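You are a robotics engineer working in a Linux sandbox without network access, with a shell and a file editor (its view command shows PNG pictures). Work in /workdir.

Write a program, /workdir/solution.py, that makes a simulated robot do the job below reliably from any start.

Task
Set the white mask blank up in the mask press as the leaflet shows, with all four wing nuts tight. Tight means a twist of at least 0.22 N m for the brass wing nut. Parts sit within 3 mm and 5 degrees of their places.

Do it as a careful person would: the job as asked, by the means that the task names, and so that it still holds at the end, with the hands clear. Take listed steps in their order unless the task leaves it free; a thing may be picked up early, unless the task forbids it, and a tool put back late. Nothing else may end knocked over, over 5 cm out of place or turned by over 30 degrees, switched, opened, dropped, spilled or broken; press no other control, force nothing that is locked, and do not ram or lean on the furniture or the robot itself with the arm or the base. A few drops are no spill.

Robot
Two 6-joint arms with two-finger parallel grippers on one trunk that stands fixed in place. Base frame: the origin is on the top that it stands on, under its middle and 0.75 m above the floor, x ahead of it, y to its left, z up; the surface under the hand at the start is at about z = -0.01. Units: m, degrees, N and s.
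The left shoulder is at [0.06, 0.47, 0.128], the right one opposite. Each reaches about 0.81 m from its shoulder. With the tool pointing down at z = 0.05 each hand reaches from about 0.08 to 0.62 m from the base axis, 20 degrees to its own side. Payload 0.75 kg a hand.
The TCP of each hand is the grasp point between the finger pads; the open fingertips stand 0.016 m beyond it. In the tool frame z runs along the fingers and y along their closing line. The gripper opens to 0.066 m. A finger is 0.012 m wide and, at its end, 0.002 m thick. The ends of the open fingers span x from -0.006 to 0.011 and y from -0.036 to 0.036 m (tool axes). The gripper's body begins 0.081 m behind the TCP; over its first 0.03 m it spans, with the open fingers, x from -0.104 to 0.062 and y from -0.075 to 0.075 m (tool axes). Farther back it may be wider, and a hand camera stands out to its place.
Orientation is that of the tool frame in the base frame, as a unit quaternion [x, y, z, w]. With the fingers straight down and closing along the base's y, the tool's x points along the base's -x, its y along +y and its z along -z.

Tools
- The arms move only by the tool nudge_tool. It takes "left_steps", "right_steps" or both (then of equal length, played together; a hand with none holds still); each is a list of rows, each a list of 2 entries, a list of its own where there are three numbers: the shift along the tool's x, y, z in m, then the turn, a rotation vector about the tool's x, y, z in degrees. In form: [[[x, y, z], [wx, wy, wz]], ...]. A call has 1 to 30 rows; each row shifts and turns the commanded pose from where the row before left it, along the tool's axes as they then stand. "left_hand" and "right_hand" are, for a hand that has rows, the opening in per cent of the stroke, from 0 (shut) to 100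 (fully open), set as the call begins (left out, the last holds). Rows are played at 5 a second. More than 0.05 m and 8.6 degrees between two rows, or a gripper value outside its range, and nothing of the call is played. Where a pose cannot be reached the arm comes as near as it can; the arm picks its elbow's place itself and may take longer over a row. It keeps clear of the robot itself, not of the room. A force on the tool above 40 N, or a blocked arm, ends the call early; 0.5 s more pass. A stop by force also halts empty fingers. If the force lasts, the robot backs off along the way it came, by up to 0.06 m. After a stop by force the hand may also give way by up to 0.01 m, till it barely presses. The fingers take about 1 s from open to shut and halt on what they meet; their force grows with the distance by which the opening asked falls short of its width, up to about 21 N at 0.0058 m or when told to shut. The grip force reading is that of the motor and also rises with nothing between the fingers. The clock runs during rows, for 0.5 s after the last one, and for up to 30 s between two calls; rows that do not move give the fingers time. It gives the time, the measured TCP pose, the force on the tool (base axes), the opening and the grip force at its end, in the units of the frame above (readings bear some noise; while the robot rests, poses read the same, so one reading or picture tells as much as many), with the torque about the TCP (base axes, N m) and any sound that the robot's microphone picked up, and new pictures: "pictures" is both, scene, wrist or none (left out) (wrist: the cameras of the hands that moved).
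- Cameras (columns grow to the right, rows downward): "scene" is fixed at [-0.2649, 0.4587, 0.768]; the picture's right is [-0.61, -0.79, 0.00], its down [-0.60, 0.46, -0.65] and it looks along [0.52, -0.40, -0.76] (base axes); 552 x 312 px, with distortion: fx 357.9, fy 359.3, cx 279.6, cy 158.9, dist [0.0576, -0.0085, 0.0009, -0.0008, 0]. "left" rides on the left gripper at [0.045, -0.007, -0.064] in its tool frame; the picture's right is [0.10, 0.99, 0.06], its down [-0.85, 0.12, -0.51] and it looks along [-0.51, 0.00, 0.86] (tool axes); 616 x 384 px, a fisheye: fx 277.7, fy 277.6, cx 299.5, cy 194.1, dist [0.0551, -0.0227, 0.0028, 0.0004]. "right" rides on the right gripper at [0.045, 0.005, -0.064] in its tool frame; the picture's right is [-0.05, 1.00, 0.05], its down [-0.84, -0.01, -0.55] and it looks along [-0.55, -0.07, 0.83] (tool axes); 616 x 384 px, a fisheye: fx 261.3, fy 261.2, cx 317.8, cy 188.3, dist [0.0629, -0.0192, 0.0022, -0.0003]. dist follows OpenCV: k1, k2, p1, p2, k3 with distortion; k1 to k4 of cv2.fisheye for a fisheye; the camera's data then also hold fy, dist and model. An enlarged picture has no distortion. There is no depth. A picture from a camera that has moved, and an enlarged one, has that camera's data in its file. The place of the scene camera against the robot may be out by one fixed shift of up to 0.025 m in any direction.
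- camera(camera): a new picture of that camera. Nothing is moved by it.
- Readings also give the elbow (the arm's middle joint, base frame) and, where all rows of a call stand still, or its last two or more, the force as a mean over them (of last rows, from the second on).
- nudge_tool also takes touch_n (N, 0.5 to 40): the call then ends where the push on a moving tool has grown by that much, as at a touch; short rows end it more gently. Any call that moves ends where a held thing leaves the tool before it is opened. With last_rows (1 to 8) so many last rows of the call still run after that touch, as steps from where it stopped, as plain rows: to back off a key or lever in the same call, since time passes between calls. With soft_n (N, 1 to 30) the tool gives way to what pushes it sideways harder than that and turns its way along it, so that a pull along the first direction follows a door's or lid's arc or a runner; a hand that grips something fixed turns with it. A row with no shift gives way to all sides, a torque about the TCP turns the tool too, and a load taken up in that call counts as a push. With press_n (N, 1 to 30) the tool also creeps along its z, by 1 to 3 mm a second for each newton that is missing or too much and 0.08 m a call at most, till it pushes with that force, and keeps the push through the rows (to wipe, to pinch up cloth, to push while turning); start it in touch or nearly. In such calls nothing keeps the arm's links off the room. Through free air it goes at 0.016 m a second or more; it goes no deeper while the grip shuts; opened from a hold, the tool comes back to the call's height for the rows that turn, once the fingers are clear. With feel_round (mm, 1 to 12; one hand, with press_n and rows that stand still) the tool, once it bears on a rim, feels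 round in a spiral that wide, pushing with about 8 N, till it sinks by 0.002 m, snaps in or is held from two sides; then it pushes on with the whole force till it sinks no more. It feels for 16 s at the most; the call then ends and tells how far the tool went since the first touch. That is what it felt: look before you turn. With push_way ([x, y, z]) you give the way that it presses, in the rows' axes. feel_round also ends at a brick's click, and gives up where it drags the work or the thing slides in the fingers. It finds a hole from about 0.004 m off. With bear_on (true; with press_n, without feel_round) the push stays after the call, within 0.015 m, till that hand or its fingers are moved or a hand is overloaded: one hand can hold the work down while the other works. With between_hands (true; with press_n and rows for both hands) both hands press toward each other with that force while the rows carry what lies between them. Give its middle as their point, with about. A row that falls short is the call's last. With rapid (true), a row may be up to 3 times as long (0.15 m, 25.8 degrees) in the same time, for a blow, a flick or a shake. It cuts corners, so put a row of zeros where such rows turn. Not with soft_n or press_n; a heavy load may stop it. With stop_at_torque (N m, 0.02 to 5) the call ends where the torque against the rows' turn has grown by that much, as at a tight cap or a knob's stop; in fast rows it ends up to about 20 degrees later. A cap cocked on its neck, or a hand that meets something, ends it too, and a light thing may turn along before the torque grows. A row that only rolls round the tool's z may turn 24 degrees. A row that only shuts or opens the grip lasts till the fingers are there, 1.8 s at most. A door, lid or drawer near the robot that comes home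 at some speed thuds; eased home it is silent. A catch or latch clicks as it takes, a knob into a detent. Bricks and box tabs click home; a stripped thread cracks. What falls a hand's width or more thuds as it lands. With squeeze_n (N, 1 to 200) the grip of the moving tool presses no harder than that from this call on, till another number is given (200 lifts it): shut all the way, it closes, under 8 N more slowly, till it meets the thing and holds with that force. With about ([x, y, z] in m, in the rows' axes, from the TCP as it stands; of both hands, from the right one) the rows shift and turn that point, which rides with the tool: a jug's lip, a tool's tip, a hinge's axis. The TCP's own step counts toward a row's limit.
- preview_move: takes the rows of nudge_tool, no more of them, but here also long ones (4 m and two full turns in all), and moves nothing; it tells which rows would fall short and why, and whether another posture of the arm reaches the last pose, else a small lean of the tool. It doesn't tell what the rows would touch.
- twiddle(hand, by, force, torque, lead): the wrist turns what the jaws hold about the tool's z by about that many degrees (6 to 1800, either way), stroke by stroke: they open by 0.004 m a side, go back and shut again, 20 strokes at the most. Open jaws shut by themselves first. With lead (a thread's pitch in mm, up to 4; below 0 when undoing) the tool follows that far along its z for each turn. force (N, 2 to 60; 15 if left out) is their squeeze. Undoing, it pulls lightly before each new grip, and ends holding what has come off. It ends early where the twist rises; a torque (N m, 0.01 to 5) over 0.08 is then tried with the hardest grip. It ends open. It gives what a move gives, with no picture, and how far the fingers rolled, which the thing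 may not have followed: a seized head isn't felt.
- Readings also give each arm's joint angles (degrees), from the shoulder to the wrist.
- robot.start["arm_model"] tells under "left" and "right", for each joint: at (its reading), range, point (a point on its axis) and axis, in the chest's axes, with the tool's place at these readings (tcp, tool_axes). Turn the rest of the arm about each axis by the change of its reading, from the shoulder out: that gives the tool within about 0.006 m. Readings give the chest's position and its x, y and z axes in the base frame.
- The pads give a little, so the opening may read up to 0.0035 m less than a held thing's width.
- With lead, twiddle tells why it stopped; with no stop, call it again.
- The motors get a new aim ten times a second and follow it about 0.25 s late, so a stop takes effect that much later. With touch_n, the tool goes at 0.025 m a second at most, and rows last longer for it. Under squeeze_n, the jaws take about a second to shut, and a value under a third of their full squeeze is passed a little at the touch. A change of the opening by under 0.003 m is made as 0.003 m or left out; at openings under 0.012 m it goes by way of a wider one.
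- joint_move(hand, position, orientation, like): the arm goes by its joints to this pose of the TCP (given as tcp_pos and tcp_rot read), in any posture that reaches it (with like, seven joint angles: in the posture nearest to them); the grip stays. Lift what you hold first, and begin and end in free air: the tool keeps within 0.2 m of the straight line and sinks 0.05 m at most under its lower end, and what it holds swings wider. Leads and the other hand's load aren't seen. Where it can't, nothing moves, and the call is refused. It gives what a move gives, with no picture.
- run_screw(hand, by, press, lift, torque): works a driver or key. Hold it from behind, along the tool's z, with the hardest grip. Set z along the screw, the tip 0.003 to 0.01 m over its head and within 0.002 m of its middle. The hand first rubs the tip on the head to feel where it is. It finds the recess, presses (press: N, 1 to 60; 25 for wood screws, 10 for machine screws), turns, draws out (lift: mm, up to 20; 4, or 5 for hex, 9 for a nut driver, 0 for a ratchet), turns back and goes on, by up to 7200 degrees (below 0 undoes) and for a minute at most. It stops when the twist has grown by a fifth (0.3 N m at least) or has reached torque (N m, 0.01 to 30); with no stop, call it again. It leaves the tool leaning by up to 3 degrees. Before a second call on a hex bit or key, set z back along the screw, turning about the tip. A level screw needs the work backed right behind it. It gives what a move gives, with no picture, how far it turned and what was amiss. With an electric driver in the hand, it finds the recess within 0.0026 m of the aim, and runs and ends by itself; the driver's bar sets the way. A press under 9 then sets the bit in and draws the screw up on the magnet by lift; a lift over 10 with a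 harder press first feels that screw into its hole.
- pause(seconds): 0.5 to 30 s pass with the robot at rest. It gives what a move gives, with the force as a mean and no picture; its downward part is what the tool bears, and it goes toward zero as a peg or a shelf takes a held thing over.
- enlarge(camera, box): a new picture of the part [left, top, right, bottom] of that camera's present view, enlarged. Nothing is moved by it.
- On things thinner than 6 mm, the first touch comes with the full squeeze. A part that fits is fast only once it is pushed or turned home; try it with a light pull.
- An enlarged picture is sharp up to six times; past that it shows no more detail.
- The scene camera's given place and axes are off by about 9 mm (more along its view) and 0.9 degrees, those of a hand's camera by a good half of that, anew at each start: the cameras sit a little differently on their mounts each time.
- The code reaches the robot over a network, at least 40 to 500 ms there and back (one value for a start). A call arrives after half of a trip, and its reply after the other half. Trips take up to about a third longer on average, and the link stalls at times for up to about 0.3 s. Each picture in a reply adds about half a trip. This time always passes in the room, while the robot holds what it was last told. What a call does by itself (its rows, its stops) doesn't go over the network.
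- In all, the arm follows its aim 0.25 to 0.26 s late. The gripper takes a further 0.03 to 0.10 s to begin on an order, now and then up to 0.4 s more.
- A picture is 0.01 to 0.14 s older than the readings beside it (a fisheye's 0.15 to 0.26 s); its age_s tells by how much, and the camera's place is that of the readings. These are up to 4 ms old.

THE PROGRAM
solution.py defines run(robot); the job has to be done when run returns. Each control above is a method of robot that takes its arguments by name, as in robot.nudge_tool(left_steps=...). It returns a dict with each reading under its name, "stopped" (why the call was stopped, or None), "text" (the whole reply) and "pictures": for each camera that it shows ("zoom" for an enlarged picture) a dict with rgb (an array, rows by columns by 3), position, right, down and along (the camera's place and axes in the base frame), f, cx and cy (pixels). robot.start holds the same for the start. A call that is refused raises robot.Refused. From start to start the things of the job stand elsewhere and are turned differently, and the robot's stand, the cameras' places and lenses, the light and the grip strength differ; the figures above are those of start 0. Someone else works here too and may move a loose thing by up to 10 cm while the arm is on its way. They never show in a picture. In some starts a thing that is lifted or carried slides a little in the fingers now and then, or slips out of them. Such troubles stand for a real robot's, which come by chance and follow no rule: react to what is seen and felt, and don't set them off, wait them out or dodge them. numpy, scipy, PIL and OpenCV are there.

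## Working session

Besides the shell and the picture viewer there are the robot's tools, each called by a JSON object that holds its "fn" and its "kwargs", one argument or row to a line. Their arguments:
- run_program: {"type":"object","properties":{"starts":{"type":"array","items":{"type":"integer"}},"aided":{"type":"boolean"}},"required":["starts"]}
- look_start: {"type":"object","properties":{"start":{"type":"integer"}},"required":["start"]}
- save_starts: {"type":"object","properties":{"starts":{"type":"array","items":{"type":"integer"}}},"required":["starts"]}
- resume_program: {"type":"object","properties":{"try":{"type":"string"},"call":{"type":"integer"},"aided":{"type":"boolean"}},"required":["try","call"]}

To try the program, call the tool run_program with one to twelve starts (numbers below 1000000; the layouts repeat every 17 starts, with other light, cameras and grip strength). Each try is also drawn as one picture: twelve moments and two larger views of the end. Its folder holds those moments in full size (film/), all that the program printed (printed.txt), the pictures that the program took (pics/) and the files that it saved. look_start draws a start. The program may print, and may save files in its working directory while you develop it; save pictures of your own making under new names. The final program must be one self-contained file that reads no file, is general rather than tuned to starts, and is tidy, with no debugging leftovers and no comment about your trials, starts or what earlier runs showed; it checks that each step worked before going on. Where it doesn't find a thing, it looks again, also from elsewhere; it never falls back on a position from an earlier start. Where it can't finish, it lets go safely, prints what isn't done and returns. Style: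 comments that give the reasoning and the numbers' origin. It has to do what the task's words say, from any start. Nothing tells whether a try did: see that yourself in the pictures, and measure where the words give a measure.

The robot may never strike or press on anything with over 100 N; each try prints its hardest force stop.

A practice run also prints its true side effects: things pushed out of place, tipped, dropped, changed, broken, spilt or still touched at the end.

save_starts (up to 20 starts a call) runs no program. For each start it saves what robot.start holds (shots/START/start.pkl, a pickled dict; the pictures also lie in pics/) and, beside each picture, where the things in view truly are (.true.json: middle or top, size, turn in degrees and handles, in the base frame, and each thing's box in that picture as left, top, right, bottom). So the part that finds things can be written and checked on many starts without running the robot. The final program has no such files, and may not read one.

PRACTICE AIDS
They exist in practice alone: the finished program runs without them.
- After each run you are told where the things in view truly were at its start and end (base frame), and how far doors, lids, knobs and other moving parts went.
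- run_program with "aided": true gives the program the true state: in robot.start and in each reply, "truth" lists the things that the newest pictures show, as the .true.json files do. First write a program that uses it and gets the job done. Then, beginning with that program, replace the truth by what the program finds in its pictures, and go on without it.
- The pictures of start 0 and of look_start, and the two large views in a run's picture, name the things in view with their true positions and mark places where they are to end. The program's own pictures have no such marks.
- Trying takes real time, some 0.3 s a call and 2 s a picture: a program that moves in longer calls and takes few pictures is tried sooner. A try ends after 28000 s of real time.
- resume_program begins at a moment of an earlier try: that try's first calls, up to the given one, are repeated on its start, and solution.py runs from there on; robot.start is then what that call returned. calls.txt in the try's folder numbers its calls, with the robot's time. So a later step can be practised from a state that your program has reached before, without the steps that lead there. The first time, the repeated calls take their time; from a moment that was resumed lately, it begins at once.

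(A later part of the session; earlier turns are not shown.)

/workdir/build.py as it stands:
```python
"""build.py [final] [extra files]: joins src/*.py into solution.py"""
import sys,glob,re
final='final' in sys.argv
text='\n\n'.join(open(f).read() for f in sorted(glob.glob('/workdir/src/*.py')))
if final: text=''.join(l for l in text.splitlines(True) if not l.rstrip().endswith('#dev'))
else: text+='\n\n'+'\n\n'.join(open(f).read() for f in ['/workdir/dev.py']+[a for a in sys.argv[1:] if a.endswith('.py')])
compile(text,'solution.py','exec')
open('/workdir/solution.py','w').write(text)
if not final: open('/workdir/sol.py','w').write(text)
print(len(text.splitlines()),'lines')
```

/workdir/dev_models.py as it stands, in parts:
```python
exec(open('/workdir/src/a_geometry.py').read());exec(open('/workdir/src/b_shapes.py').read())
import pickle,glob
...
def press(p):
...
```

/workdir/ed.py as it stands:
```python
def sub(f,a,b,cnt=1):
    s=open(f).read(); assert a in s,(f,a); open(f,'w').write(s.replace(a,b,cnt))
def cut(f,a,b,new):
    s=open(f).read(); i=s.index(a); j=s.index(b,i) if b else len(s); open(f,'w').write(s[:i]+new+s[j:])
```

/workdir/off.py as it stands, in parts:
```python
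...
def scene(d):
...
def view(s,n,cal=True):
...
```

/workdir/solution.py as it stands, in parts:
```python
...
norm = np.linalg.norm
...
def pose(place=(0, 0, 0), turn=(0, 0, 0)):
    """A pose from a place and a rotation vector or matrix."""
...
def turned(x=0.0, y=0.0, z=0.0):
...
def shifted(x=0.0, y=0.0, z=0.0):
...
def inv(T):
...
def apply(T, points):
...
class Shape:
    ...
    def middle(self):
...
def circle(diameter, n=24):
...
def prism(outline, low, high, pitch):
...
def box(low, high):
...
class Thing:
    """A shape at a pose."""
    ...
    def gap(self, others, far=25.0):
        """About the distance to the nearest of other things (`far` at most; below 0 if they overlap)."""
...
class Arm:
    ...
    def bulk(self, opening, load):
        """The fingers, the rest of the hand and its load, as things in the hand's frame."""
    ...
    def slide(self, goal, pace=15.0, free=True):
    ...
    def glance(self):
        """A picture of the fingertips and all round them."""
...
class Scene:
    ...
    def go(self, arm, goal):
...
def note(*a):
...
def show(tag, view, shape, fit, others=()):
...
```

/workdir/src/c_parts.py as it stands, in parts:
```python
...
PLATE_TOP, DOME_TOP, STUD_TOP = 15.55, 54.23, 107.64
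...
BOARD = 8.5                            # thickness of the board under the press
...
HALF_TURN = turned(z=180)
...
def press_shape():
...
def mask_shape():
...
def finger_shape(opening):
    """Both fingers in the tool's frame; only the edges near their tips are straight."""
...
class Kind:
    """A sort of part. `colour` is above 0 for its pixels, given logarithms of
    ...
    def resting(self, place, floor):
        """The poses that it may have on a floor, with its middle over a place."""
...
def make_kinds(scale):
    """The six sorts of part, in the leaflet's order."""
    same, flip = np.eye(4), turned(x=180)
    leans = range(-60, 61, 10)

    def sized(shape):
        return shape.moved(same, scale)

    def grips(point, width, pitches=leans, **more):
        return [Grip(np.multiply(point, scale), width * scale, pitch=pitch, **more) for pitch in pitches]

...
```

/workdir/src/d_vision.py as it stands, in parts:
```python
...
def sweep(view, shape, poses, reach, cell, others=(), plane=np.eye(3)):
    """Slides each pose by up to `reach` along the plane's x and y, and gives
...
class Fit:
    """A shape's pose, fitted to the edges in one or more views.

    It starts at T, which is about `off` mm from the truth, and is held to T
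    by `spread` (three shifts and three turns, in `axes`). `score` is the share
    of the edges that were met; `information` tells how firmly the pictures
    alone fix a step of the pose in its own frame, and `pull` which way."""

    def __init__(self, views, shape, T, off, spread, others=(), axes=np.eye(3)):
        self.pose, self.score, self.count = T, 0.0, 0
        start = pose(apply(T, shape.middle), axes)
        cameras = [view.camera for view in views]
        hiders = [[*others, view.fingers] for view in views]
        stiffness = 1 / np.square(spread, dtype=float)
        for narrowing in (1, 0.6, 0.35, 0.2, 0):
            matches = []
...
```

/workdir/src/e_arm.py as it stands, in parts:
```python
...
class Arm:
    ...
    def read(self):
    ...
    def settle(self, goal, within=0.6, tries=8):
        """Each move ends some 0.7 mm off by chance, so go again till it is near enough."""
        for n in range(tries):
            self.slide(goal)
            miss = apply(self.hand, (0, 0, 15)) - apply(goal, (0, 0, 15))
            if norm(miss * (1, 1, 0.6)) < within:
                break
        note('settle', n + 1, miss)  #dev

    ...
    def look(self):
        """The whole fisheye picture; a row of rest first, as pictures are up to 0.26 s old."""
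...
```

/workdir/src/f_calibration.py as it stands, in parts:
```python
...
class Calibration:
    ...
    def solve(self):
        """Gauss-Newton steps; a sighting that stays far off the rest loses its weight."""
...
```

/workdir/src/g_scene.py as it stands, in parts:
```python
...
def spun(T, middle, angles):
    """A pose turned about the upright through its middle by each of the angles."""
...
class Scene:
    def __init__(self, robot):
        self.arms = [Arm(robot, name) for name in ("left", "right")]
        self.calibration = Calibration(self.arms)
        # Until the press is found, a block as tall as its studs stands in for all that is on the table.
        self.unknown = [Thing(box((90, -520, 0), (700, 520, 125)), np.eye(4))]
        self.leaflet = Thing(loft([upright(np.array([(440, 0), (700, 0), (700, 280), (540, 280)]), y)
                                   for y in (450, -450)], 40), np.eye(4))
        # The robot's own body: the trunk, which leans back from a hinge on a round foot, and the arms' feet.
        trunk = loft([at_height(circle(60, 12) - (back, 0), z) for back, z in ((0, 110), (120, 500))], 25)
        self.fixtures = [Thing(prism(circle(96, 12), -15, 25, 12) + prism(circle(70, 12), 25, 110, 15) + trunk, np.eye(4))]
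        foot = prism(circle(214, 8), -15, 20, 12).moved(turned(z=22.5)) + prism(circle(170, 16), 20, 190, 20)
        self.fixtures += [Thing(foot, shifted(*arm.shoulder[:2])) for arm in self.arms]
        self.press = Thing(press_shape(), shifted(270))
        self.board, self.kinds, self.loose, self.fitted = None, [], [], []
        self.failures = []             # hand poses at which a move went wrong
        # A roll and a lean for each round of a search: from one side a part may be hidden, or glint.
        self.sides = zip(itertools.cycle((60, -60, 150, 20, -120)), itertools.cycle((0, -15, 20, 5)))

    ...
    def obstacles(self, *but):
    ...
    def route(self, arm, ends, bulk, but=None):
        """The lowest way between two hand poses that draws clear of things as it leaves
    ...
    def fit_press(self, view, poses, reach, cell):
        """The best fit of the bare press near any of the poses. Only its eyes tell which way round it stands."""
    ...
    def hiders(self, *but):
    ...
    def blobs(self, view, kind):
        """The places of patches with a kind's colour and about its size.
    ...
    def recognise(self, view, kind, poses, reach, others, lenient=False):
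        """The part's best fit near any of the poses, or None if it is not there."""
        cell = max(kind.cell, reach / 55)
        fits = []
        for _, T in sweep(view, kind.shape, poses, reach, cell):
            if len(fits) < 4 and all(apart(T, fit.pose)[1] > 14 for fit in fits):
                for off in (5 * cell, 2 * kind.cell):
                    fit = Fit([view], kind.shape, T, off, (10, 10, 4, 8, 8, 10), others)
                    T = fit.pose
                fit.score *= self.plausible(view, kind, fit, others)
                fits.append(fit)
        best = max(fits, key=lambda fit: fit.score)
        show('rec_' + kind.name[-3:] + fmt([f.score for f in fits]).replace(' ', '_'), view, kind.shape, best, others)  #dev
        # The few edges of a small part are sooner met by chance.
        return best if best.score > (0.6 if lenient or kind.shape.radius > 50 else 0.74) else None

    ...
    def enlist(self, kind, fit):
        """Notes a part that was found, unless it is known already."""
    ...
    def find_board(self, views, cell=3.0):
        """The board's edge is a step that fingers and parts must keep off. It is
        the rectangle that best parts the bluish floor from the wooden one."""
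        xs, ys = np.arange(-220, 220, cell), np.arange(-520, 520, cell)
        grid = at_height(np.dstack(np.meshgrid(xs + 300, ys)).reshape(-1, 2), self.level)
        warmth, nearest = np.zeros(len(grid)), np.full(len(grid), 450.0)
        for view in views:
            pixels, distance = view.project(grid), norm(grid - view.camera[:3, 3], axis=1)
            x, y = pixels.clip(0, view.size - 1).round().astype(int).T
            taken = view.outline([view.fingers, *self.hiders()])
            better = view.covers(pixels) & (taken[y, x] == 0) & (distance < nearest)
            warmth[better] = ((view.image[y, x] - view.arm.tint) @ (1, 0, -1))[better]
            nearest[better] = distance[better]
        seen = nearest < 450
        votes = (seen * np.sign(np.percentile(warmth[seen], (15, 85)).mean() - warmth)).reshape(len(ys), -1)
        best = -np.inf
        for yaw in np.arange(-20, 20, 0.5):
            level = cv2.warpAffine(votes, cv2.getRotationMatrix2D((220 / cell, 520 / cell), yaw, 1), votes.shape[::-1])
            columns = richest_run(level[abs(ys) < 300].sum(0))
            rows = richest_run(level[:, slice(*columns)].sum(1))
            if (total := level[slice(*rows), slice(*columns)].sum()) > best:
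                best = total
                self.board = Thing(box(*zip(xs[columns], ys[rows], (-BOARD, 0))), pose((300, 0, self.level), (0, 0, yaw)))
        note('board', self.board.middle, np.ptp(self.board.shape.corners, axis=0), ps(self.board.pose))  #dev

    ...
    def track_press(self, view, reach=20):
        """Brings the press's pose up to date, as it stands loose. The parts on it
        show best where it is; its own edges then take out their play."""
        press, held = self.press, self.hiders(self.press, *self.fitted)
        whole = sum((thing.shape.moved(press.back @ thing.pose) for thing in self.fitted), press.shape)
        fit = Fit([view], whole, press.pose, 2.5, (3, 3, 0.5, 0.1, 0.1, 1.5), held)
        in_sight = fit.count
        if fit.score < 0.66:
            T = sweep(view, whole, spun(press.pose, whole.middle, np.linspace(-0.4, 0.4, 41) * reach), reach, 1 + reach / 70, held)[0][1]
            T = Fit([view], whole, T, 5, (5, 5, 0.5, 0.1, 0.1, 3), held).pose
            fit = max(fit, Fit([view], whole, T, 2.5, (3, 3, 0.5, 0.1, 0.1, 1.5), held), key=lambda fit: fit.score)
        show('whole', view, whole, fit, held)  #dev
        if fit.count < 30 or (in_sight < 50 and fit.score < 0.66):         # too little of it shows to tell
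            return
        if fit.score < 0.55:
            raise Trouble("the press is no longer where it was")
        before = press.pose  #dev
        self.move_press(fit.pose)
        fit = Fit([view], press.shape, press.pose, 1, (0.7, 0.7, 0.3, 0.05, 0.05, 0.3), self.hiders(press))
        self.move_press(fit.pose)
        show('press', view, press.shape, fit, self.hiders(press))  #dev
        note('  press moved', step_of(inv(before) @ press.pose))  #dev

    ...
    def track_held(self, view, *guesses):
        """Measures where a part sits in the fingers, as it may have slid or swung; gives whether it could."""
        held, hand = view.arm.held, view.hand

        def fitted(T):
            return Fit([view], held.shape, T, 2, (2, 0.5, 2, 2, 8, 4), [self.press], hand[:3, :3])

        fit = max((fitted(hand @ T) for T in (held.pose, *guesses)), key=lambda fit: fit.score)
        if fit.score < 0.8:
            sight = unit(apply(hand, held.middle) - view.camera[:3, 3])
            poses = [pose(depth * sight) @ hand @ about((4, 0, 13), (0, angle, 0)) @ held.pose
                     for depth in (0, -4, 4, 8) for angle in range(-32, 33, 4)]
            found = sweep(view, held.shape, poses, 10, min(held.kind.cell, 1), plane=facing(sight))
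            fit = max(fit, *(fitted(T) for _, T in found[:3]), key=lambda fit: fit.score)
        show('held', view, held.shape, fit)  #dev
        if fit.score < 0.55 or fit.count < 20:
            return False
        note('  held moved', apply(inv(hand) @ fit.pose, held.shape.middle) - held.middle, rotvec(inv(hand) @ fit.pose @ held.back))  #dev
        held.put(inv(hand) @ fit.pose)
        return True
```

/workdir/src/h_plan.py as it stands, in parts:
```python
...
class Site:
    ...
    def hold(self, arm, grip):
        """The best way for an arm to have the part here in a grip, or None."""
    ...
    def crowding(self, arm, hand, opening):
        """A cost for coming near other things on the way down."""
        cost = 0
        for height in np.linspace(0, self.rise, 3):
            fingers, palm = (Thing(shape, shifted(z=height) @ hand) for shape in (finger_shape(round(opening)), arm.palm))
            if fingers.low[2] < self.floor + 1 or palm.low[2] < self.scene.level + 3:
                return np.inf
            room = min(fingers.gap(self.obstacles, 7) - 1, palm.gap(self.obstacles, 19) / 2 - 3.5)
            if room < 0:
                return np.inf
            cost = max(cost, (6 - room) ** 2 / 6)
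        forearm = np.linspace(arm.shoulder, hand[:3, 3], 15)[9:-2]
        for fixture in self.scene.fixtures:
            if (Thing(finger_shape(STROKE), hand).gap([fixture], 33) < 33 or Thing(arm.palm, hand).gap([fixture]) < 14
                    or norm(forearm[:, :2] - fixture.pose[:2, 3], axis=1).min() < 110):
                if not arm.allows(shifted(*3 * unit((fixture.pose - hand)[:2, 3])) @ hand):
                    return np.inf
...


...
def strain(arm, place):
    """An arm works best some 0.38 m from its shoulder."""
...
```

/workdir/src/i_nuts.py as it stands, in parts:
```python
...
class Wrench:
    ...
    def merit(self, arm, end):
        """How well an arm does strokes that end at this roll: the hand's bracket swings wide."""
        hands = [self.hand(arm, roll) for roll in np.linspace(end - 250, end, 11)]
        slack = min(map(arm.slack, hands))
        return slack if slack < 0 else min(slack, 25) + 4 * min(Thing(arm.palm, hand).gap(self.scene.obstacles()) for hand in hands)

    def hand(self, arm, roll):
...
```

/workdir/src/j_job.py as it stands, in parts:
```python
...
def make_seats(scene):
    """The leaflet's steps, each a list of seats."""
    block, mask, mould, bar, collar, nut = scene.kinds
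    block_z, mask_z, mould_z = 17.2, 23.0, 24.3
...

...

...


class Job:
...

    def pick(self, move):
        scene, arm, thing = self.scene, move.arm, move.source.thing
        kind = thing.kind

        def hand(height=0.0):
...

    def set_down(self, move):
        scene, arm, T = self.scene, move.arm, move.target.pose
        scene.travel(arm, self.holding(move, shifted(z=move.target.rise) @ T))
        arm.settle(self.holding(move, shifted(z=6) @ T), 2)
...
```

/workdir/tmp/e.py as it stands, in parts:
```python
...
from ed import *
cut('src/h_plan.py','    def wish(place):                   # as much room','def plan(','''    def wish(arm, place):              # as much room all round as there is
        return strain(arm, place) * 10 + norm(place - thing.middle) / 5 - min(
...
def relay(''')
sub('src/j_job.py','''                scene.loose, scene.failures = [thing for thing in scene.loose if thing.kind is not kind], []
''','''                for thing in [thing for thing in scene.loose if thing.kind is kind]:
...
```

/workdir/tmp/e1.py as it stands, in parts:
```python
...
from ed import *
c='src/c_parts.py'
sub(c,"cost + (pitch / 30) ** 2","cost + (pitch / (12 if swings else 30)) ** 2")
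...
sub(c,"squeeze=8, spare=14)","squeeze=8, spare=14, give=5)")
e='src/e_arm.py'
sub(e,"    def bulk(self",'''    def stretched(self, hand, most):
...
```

```bash
cd /workdir && python3 - <<'E'
from ed import *
s=open('src/a_geometry.py').read()
doc='''"""Sets the mask blank up in the mask press, in the leaflet's order: two eye
blocks, the mask, the top mould, two clamp bars, four collars, four wing nuts.

Everything is found in the pictures of the hand cameras, by fitting models of
the parts to their edges. The arms are first calibrated on the press, and the
table is surveyed. Each part is then measured again before it is taken, in the
fingers on its way into its seat, and once more after it is let go. A step that
fails its check is taken up again after a new look. Last, the nuts are run down
and pulled up crosswise till each of them takes the full twist.
"""
'''
open('src/a_geometry.py','w').write(doc+s)
sub('src/e_arm.py','for n in range(tries):','for _ in range(tries):')
sub('src/e_arm.py',"note('settle', n + 1, miss)","note('settle', _ + 1, miss)")
E
python3 build.py final && awk 'length>120' solution.py | wc -l; awk 'length>120 {print length": "$0}' solution.py | cut -c1-170; python3 -m pyflakes solution.py 2>&1 | head; python3 build.py
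```

```text
1995 lines
21
123:     mask = Kind("mask", 1, sized(mask_shape()), None, [(same, range(0, 360, 5)), (turned(x=31), range(0, 360, 5))], [same],
123:                 [grip for yaw in (90, -90) for grip in grips((0, -6.3, 28), 49, range(-30, 31, 10), yaw=yaw, swings=True)],
123:         self.sightings.append((view.arm, view.joints, self.scale, camera, np.linalg.cholesky(np.linalg.inv(covariance)).T))
126:                 step = -np.linalg.solve(self.prior + slope.T * trust @ slope, self.prior @ state + slope.T @ (trust * misfit))
123:         self.fixtures = [Thing(prism(circle(96, 12), -15, 25, 12) + prism(circle(70, 12), 25, 110, 15) + trunk, np.eye(4))]
123:         return max((Fit([view], shape, T @ twin, 2, spread) for twin in (np.eye(4), HALF_TURN)), key=lambda fit: fit.score)
128:             fit = self.fit_press(view, spun(self.press.pose, self.press.shape.middle, range(-doubt, doubt + 1)), 6 * doubt, 2.0)
123:                 hints = [sweep(view, shape, kind.resting(place, place[2] - 0.8 * shape.middle[2]), reach, 2 * kind.cell)[0]
128:                     self.enlist(kind, self.recognise(close, kind, kind.resting(hint.middle, hint.low[2]), reach, self.hiders()))
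122:                 self.board = Thing(box(*zip(xs[columns], ys[rows], (-BOARD, 0))), pose((300, 0, self.level), (0, 0, yaw)))
137:             T = sweep(view, whole, spun(press.pose, whole.middle, np.linspace(-0.4, 0.4, 41) * reach), reach, 1 + reach / 70, held)[0][1]
123:             self.obstacles.append(Thing(scene.board.shape, shifted(z=self.floor + BOARD - scene.level) @ scene.board.pose))
122:             fingers, palm = (Thing(shape, shifted(z=height) @ hand) for shape in (finger_shape(round(opening)), arm.palm))
128:     return source.scene.route(move.arm, ends, move.arm.bulk(grip.width, Thing(source.kind.shape, inv(grip.pose))), source.thing)
123:         return norm(place - thing.middle) / 400 + sum(min(strain(arm, place) for arm in arms) for arms in (givers, takers))
122:         return min((grip.cost + hold.cost for arm in scene.arms for grip in kind.grips if (hold := site.hold(arm, grip))),
124:     in_the_way = [thing for thing in things if thing.low[2] > scene.level + PLATE_TOP / 2 and thing.gap([scene.press]) < 25]
123:         _, self.arm, self.end = max(((self.merit(arm, end), arm, end) for arm in scene.arms for end in range(80, 161, 10)),
132:         return slack if slack < 0 else min(slack, 25) + 4 * min(Thing(arm.palm, hand).gap(self.scene.obstacles()) for hand in hands)
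133:         arm.held = Thing(kind.shape, shifted(y=(apply(planned, kind.shape.middle) - apply(seen, kind.shape.middle))[1]) @ seen, kind)
123:         if abs(arm.opening + 1.5 - move.grip.width) > 6 or not scene.track_held(arm.glance(), inv(move.grip.settled.pose)):
python3.13: No module named pyflakes
2119 lines
```

```bash
cd /workdir && cp -r src src_bak41 && python3 - <<'E'
from ed import *
c='src/c_parts.py'
sub(c,'''    mask = Kind("mask", 1, sized(mask_shape()), None, [(same, range(0, 360, 5)), (turned(x=31), range(0, 360, 5))], [same],
                [grip for yaw in (90, -90) for grip in grips((0, -6.3, 28), 49, range(-30, 31, 10), yaw=yaw, swings=True)],
''','''    mask = Kind("mask", 1, sized(mask_shape()), None,
                [(same, range(0, 360, 5)), (turned(x=31), range(0, 360, 5))], [same],
                [grip for yaw in (90, -90)
                 for grip in grips((0, -6.3, 28), 49, range(-30, 31, 10), yaw=yaw, swings=True)],
''')
sub(c,'''    """The six sorts of part, in the leaflet's order."""
''','''    """The six sorts of part, in the leaflet's order. The odd angles among their
    rests are those of the other faces of their hulls on which they can lie."""
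''')
f='src/f_calibration.py'
sub(f,'''        self.sightings.append((view.arm, view.joints, self.scale, camera, np.linalg.cholesky(np.linalg.inv(covariance)).T))
''','''        weight = np.linalg.cholesky(np.linalg.inv(covariance)).T
        self.sightings.append((view.arm, view.joints, self.scale, camera, weight))
''')
sub(f,'''                step = -np.linalg.solve(self.prior + slope.T * trust @ slope, self.prior @ state + slope.T @ (trust * misfit))
''','''                step = -np.linalg.solve(self.prior + slope.T * trust @ slope,
                                        self.prior @ state + slope.T @ (trust * misfit))
''')
g='src/g_scene.py'
sub(g,'''        self.fixtures = [Thing(prism(circle(96, 12), -15, 25, 12) + prism(circle(70, 12), 25, 110, 15) + trunk, np.eye(4))]
''','''        trunk += prism(circle(96, 12), -15, 25, 12) + prism(circle(70, 12), 25, 110, 15)
''')
sub(g,'''        self.fixtures += [Thing(foot, shifted(*arm.shoulder[:2])) for arm in self.arms]
        self.press = Thing(press_shape(), shifted(270))
''','''        self.fixtures = [Thing(trunk, np.eye(4)), *(Thing(foot, shifted(*arm.shoulder[:2])) for arm in self.arms)]
        self.press = Thing(press_shape(), shifted(270))                    # within that block, till it is found
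''')
sub(g,'''        return max((Fit([view], shape, T @ twin, 2, spread) for twin in (np.eye(4), HALF_TURN)), key=lambda fit: fit.score)
''','''        return best_of(Fit([view], shape, T @ twin, 2, spread) for twin in (np.eye(4), HALF_TURN))
''')
sub(g,'''            fit = self.fit_press(view, spun(self.press.pose, self.press.shape.middle, range(-doubt, doubt + 1)), 6 * doubt, 2.0)
''','''            poses = spun(self.press.pose, self.press.shape.middle, range(-doubt, doubt + 1))
            fit = self.fit_press(view, poses, 6 * doubt, 2.0)
''')
sub(g,'''        best = max(fits, key=lambda fit: fit.score)
''','''        best = best_of(fits)
''')
sub(g,'''                hints = [sweep(view, shape, kind.resting(place, place[2] - 0.8 * shape.middle[2]), reach, 2 * kind.cell)[0]
                         for place in self.blobs(view, kind)]
''','''                guesses = [kind.resting(place, place[2] - 0.8 * shape.middle[2]) for place in self.blobs(view, kind)]
                hints = [sweep(view, shape, poses, reach, 2 * kind.cell)[0] for poses in guesses]
''')
sub(g,'''                    self.enlist(kind, self.recognise(close, kind, kind.resting(hint.middle, hint.low[2]), reach, self.hiders()))
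''','''                    poses = kind.resting(hint.middle, hint.low[2])
                    self.enlist(kind, self.recognise(close, kind, poses, reach, self.hiders()))
''')
sub(g,'''                best = total
                self.board = Thing(box(*zip(xs[columns], ys[rows], (-BOARD, 0))), pose((300, 0, self.level), (0, 0, yaw)))
''','''                best, slab = total, box(*zip(xs[columns], ys[rows], (-BOARD, 0)))
                self.board = Thing(slab, pose((300, 0, self.level), (0, 0, yaw)))
''')
cut(g,'''        fit = Fit([view], whole, press.pose, 2.5''','''        show('whole',''','''        fit = first = Fit([view], whole, press.pose, 2.5, (3, 3, 0.5, 0.1, 0.1, 1.5), held)
        if fit.score < 0.66:
            poses = spun(press.pose, whole.middle, np.linspace(-0.4, 0.4, 41) * reach)
            T = sweep(view, whole, poses, reach, 1 + reach / 70, held)[0][1]
            T = Fit([view], whole, T, 5, (5, 5, 0.5, 0.1, 0.1, 3), held).pose
            fit = best_of([first, Fit([view], whole, T, 2.5, (3, 3, 0.5, 0.1, 0.1, 1.5), held)])
''')
sub(g,'''        if fit.count < 30 or (in_sight < 50 and fit.score < 0.66):         # too little of it shows to tell
''','''        if fit.count < 30 or (first.count < 50 and fit.score < 0.66):      # too little of it shows to tell
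''')
sub(g,'''        fit = max((fitted(hand @ T) for T in (held.pose, *guesses)), key=lambda fit: fit.score)
''','''        fit = best_of(fitted(hand @ T) for T in (held.pose, *guesses))
''')
sub(g,'''            fit = max(fit, *(fitted(T) for _, T in found[:3]), key=lambda fit: fit.score)
''','''            fit = best_of([fit, *(fitted(T) for _, T in found[:3])])
''')
d='src/d_vision.py'
open(d,'a').write('''

def best_of(fits):
    return max(fits, key=lambda fit: fit.score)
''')
sub(d,'''    of the edges that were met; `information` tells how firmly the pictures
    alone fix a step of the pose in its own frame, and `pull` which way."""
''','''    of the edges that were met: 0.7 or more for the right pose, as some edges
    lack contrast, and up to 0.5 by chance; the bounds put on it lie between.
    `information` tells how firmly the pictures alone fix a step of the pose
    in its own frame, and `pull` which way."""
''')
h='src/h_plan.py'
sub(h,'''            self.obstacles.append(Thing(scene.board.shape, shifted(z=self.floor + BOARD - scene.level) @ scene.board.pose))
''','''            step = shifted(z=self.floor + BOARD - scene.level) @ scene.board.pose
            self.obstacles.append(Thing(scene.board.shape, step))
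''')
sub(h,'''            fingers, palm = (Thing(shape, shifted(z=height) @ hand) for shape in (finger_shape(round(opening)), arm.palm))
''','''            fingers, palm = (Thing(part.shape, shifted(z=height) @ hand) for part in arm.bulk(opening, None))
''')
sub(h,'''    return source.scene.route(move.arm, ends, move.arm.bulk(grip.width, Thing(source.kind.shape, inv(grip.pose))), source.thing)
''','''    bulk = move.arm.bulk(grip.width, Thing(source.kind.shape, inv(grip.pose)))
    return source.scene.route(move.arm, ends, bulk, source.thing)
''')
sub(h,'''        return norm(place - thing.middle) / 400 + sum(min(strain(arm, place) for arm in arms) for arms in (givers, takers))
''','''        strains = [min(strain(arm, place) for arm in arms) for arms in (givers, takers)]
        return norm(place - thing.middle) / 400 + sum(strains)
''')
sub(h,'''        return min((grip.cost + hold.cost for arm in scene.arms for grip in kind.grips if (hold := site.hold(arm, grip))),
                   default=np.inf)
''','''        return min((grip.cost + hold.cost for arm in scene.arms for grip in kind.grips
                    if (hold := site.hold(arm, grip))), default=np.inf)
''')
sub(h,'''    in_the_way = [thing for thing in things if thing.low[2] > scene.level + PLATE_TOP / 2 and thing.gap([scene.press]) < 25]
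''','''    # One that has fallen on the press would be in the way of the others.
    in_the_way = [thing for thing in things
                  if thing.low[2] > scene.level + PLATE_TOP / 2 and thing.gap([scene.press]) < 25]
''')
sub(h,'''        forearm = np.linspace(arm.shoulder, hand[:3, 3], 15)[9:-2]
''','''        # The robot keeps some 20 mm from its own body; anywhere near that, it is asked.
        forearm = np.linspace(arm.shoulder, hand[:3, 3], 15)[9:-2]
''')
i='src/i_nuts.py'
sub(i,'''        _, self.arm, self.end = max(((self.merit(arm, end), arm, end) for arm in scene.arms for end in range(80, 161, 10)),
                                    key=lambda choice: choice[0])
''','''        self.arm, self.end = max(itertools.product(scene.arms, range(80, 161, 10)), key=lambda way: self.merit(*way))
''')
sub(i,'''        slack = min(map(arm.slack, hands))
        return slack if slack < 0 else min(slack, 25) + 4 * min(Thing(arm.palm, hand).gap(self.scene.obstacles()) for hand in hands)
''','''        if (slack := min(map(arm.slack, hands))) < 0:
            return slack
        return min(slack, 25) + 4 * min(Thing(arm.palm, hand).gap(self.scene.obstacles()) for hand in hands)
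''')
j='src/j_job.py'
sub(j,'''        arm.held = Thing(kind.shape, shifted(y=(apply(planned, kind.shape.middle) - apply(seen, kind.shape.middle))[1]) @ seen, kind)
        arm.slide(hand(move.source.rise), 8)
        if abs(arm.opening + 1.5 - move.grip.width) > 6 or not scene.track_held(arm.glance(), inv(move.grip.settled.pose)):
''','''        centring = (apply(planned, kind.shape.middle) - apply(seen, kind.shape.middle))[1]
        arm.held = Thing(kind.shape, shifted(y=centring) @ seen, kind)
        arm.slide(hand(move.source.rise), 8)
        width = arm.opening + 1.5      # the pads give
        if abs(width - move.grip.width) > 6 or not scene.track_held(arm.glance(), inv(move.grip.settled.pose)):
''')
sub(j,'''    """The leaflet's steps, each a list of seats."""
''','''    """The leaflet's steps, each a list of seats. Heights follow from stacking the parts' models."""
''')
sub(j,'''    def pick(self, move):
''','''    def pick(self, move):
        """Takes a part up, after measuring it from two heights; the opening and a picture tell whether it is held."""
''')
sub(j,'''    def set_down(self, move):
''','''    def set_down(self, move):
        """Puts the part on a free spot, and looks how it has come to rest."""
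''')
E
python3 build.py final && awk 'length>120 {print length": "$0}' solution.py | cut -c1-170; python3 build.py; timeout 500 ./py exp/plans.py 1 1 6 11 2>&1 | tail -5 | cut -c1-400
```

```text
2018 lines
2142 lines
1 12s/5 pv211 l2 >r11 r1 | l3 | r1 | r1 r2 | l2 l4 l7 l7 | l2 l3 >r13 r4 FAIL[wing nut [138.3  17.   12.3] yaw 30.0 tilt 121.0] |
6 18s/9 pv462 l1 r2 | l3 | r1 | >r18 r1 r3 | l2 r6 l7 l9 | l1 r2 >l11 l2 FAIL[wing nut [434.5 313.6  12.2] yaw 10.0 tilt 121.0] |
11 61s/28 pv729 >l9 l2 >l11 r2 | >l11 r10 | r1 | r1 FAIL[clamp bar [ 229.4 -390.7   -4.5] yaw -170.9 tilt 0.0] | l3 l10 r9 >l25 l8 | l1 r5 l10 >l14 r4 |
```

```bash
cd /workdir && cat exp/plans.py; cat py
```

```text
from off import *
NAMES=('block','blank','mould','bar','collar','nut')
def truth_scene(n,rng=None):
    d=f'/workdir/shots/{n}';s=Scene(Fake(d));T={}
    for f in glob.glob(d+'/pics/*.true.json'):
        for t in json.load(open(f))['things']: T[t['name'],tuple(t['centre'])]=t
    T=list(T.values());p=[t for t in T if t['name']=='mask press'][0];s.calibration.scale=p['size'][0]/.2241
    s.press=Thing(press_shape().moved(np.eye(4),s.scale),pose((*np.array(p['centre'][:2])*1e3,p['foot_top_z'][0]*1e3+1.8),(0,0,p['yaw'])))
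    b=([t for t in T if 'board' in t['name']]+[dict(size=[.73*s.scale,.245*s.scale],centre=[.315,0],yaw=-90)])[0];h=np.array(b['size'])*500
    s.board=Thing(box((-h[0],-h[1],-BOARD),(h[0],h[1],0)),pose((*np.array(b['centre'][:2])*1e3,s.level),(0,0,b['yaw'])))
    s.kinds=make_kinds(s.scale);s.unknown=[]
    for a in s.arms: a.command=a.read
    for t in T:
        for k,nm in zip(s.kinds,NAMES):
            if nm in t['name']:
                R=turned(z=t['yaw'])@(turned(y=t['tilt']) if nm=='nut' and t['tilt']<60 or nm in('blank','mould') else turned(x=t['tilt']))
                s.loose.append(Thing(k.shape,shifted(*np.array(t['centre'])*1e3)@R@shifted(*-k.shape.middle),k))
    for x in range(550,700,5):
        s.leaflet=Thing(leaflet_shape(),pose((x,s.press.pose[1,3]+80,s.level-BOARD)))
        if s.leaflet.gap(s.loose+[s.press])>8: break
    if rng is not None:
        for t in s.loose:
            for _ in range(30):
                a=rng.uniform(0,7);place=t.middle+rng.uniform(20,100)*np.array([np.cos(a),np.sin(a),0])
                P=t.kind.resting(place,s.level-BOARD*(s.off_board(place)>0));P=P[rng.integers(len(P))]
                if t.kind.shape.radius>50: P=pose(P[:3,3],(0,0,heading(t.pose[:3,0])+rng.uniform(-20,20)))
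                if Thing(t.shape,P).gap(s.obstacles(t))>3 and place[0]>50: t.put(P);break
    return s
def trial(n,rng=None):
    s=truth_scene(n,rng);out=[];t0=time.process_time();worst=0
    for seats in make_seats(s):
        while seats and any(t.kind is seats[0].kind for t in s.loose):
            t1=time.process_time()
            m=plan(s,seats[0].kind,seats)
            if not m:
                ts=[t for t in s.loose if t.kind is seats[0].kind]
                out.append(f'FAIL[{seats[0].kind.name} '+' '.join(ps(t.pose) for t in ts)+']')
                for t,x in zip(ts,seats): s.loose.remove(t);t.put(x.at());s.fitted.append(t)
                break
            worst=max(worst,time.process_time()-t1)
            t=m.source.thing;out.append(('' if m.target.seat else '>')+m.arm.name[0]+f'{m.cost:.0f}')
            if len(out)>60: out.append('LOOP');break
            if m.target.seat: s.loose.remove(t);t.put(m.target.seat.at());s.fitted.append(t);seats.remove(m.target.seat)
            elif tilt(m.target.pose)>30: t.put(m.target.pose)
            else: t.put(pose((*m.target.pose[:2,3],m.target.floor),(0,0,heading(m.target.pose[:3,0]))))
        out.append('|')
    print(n,f'{time.process_time()-t0:.0f}s/{worst:.0f} pv{getattr(s.arms[0].robot,"previews",0)}',' '.join(out),flush=True)
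if __name__=='__main__':
    SAVE[0]=None
    seed=int(sys.argv[1])
    for n in map(int,sys.argv[2:] or range(17)): trial(n,np.random.default_rng(seed*100+n) if seed else None)
#!/bin/bash
PYTHONPATH=/workdir:$PYTHONPATH OMP_NUM_THREADS=1 OPENBLAS_NUM_THREADS=1 exec python3 "$@"
```

```bash
cd /workdir && timeout 550 ./py exp/plans.py 0 2>&1 | cut -c1-200
```

```text
0 9s/6 pv82 l1 l2 | l1 | r1 | r1 r2 | l1 l2 l3 l9 | l1 l1 l4 r7 |
1 6s/1 pv70 r1 l2 | l3 | r1 | r1 r2 | l1 l1 r4 l6 | l1 r2 l3 r5 |
2 4s/1 pv58 l1 l1 | l1 | r2 | r1 r7 | l1 l1 l2 l3 | l1 l1 l2 >r16 r2 |
3 2s/0 pv9 l1 l2 | l2 | r1 | r1 r1 | l1 l1 l2 l3 | l1 l1 l1 |
4 5s/1 pv70 l1 l3 | l3 | r1 | r1 r2 | l1 l2 l3 l5 | l1 l1 l4 l10 |
5 4s/1 pv70 l1 l2 | l1 | r2 | r1 >r3 l1 | l1 l1 r1 l3 | l1 r1 l2 l4 |
6 27s/15 pv1208 l1 >l11 >l9 r1 | l3 | r1 | r1 r2 | l1 l2 l4 r7 | l1 l2 l5 >r11 r8 |
7 3s/1 pv84 l1 l1 | l1 | r1 | r1 r10 | l1 l1 l2 l4 | l1 l1 l2 r7 |
8 3s/1 pv2 l1 l1 | l2 | r3 | r4 r4 | l1 l1 l1 l2 | l1 l1 r2 l3 |
9 3s/1 pv75 l1 l2 | l1 | r1 | r1 r3 | l1 l1 l2 l4 | l1 l1 r2 l5 |
10 4s/2 pv107 l1 >l10 l2 | l1 | r1 | r1 r2 | l1 l1 l3 l4 | l1 l1 r2 l8 |
11 8s/2 pv227 l2 >l13 l3 | >l3 r2 | r1 | r1 r2 | l1 l2 r2 r7 | l1 r1 l2 >l9 r1 |
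12 4s/1 pv60 l1 l2 | l2 | r1 | r1 r6 | l1 l1 l2 l10 | l1 l1 l3 r5 |
13 6s/1 pv234 l1 r2 | l3 | r1 | r1 r2 | l1 l1 r2 l6 | l1 l2 r2 l7 |
14 8s/2 pv153 l1 >l10 l2 | l1 | r1 | r1 r2 | l1 l1 l3 l5 | l1 r1 l1 l7 |
15 7s/1 pv138 l1 l1 | l1 | r5 | r2 >r3 l1 | l1 r1 l2 l3 | l1 l2 l2 l2 |
16 3s/1 pv123 l1 l2 | l2 | r1 | r1 r2 | l1 l2 l4 l5 | l1 l1 l4 r6 |
```

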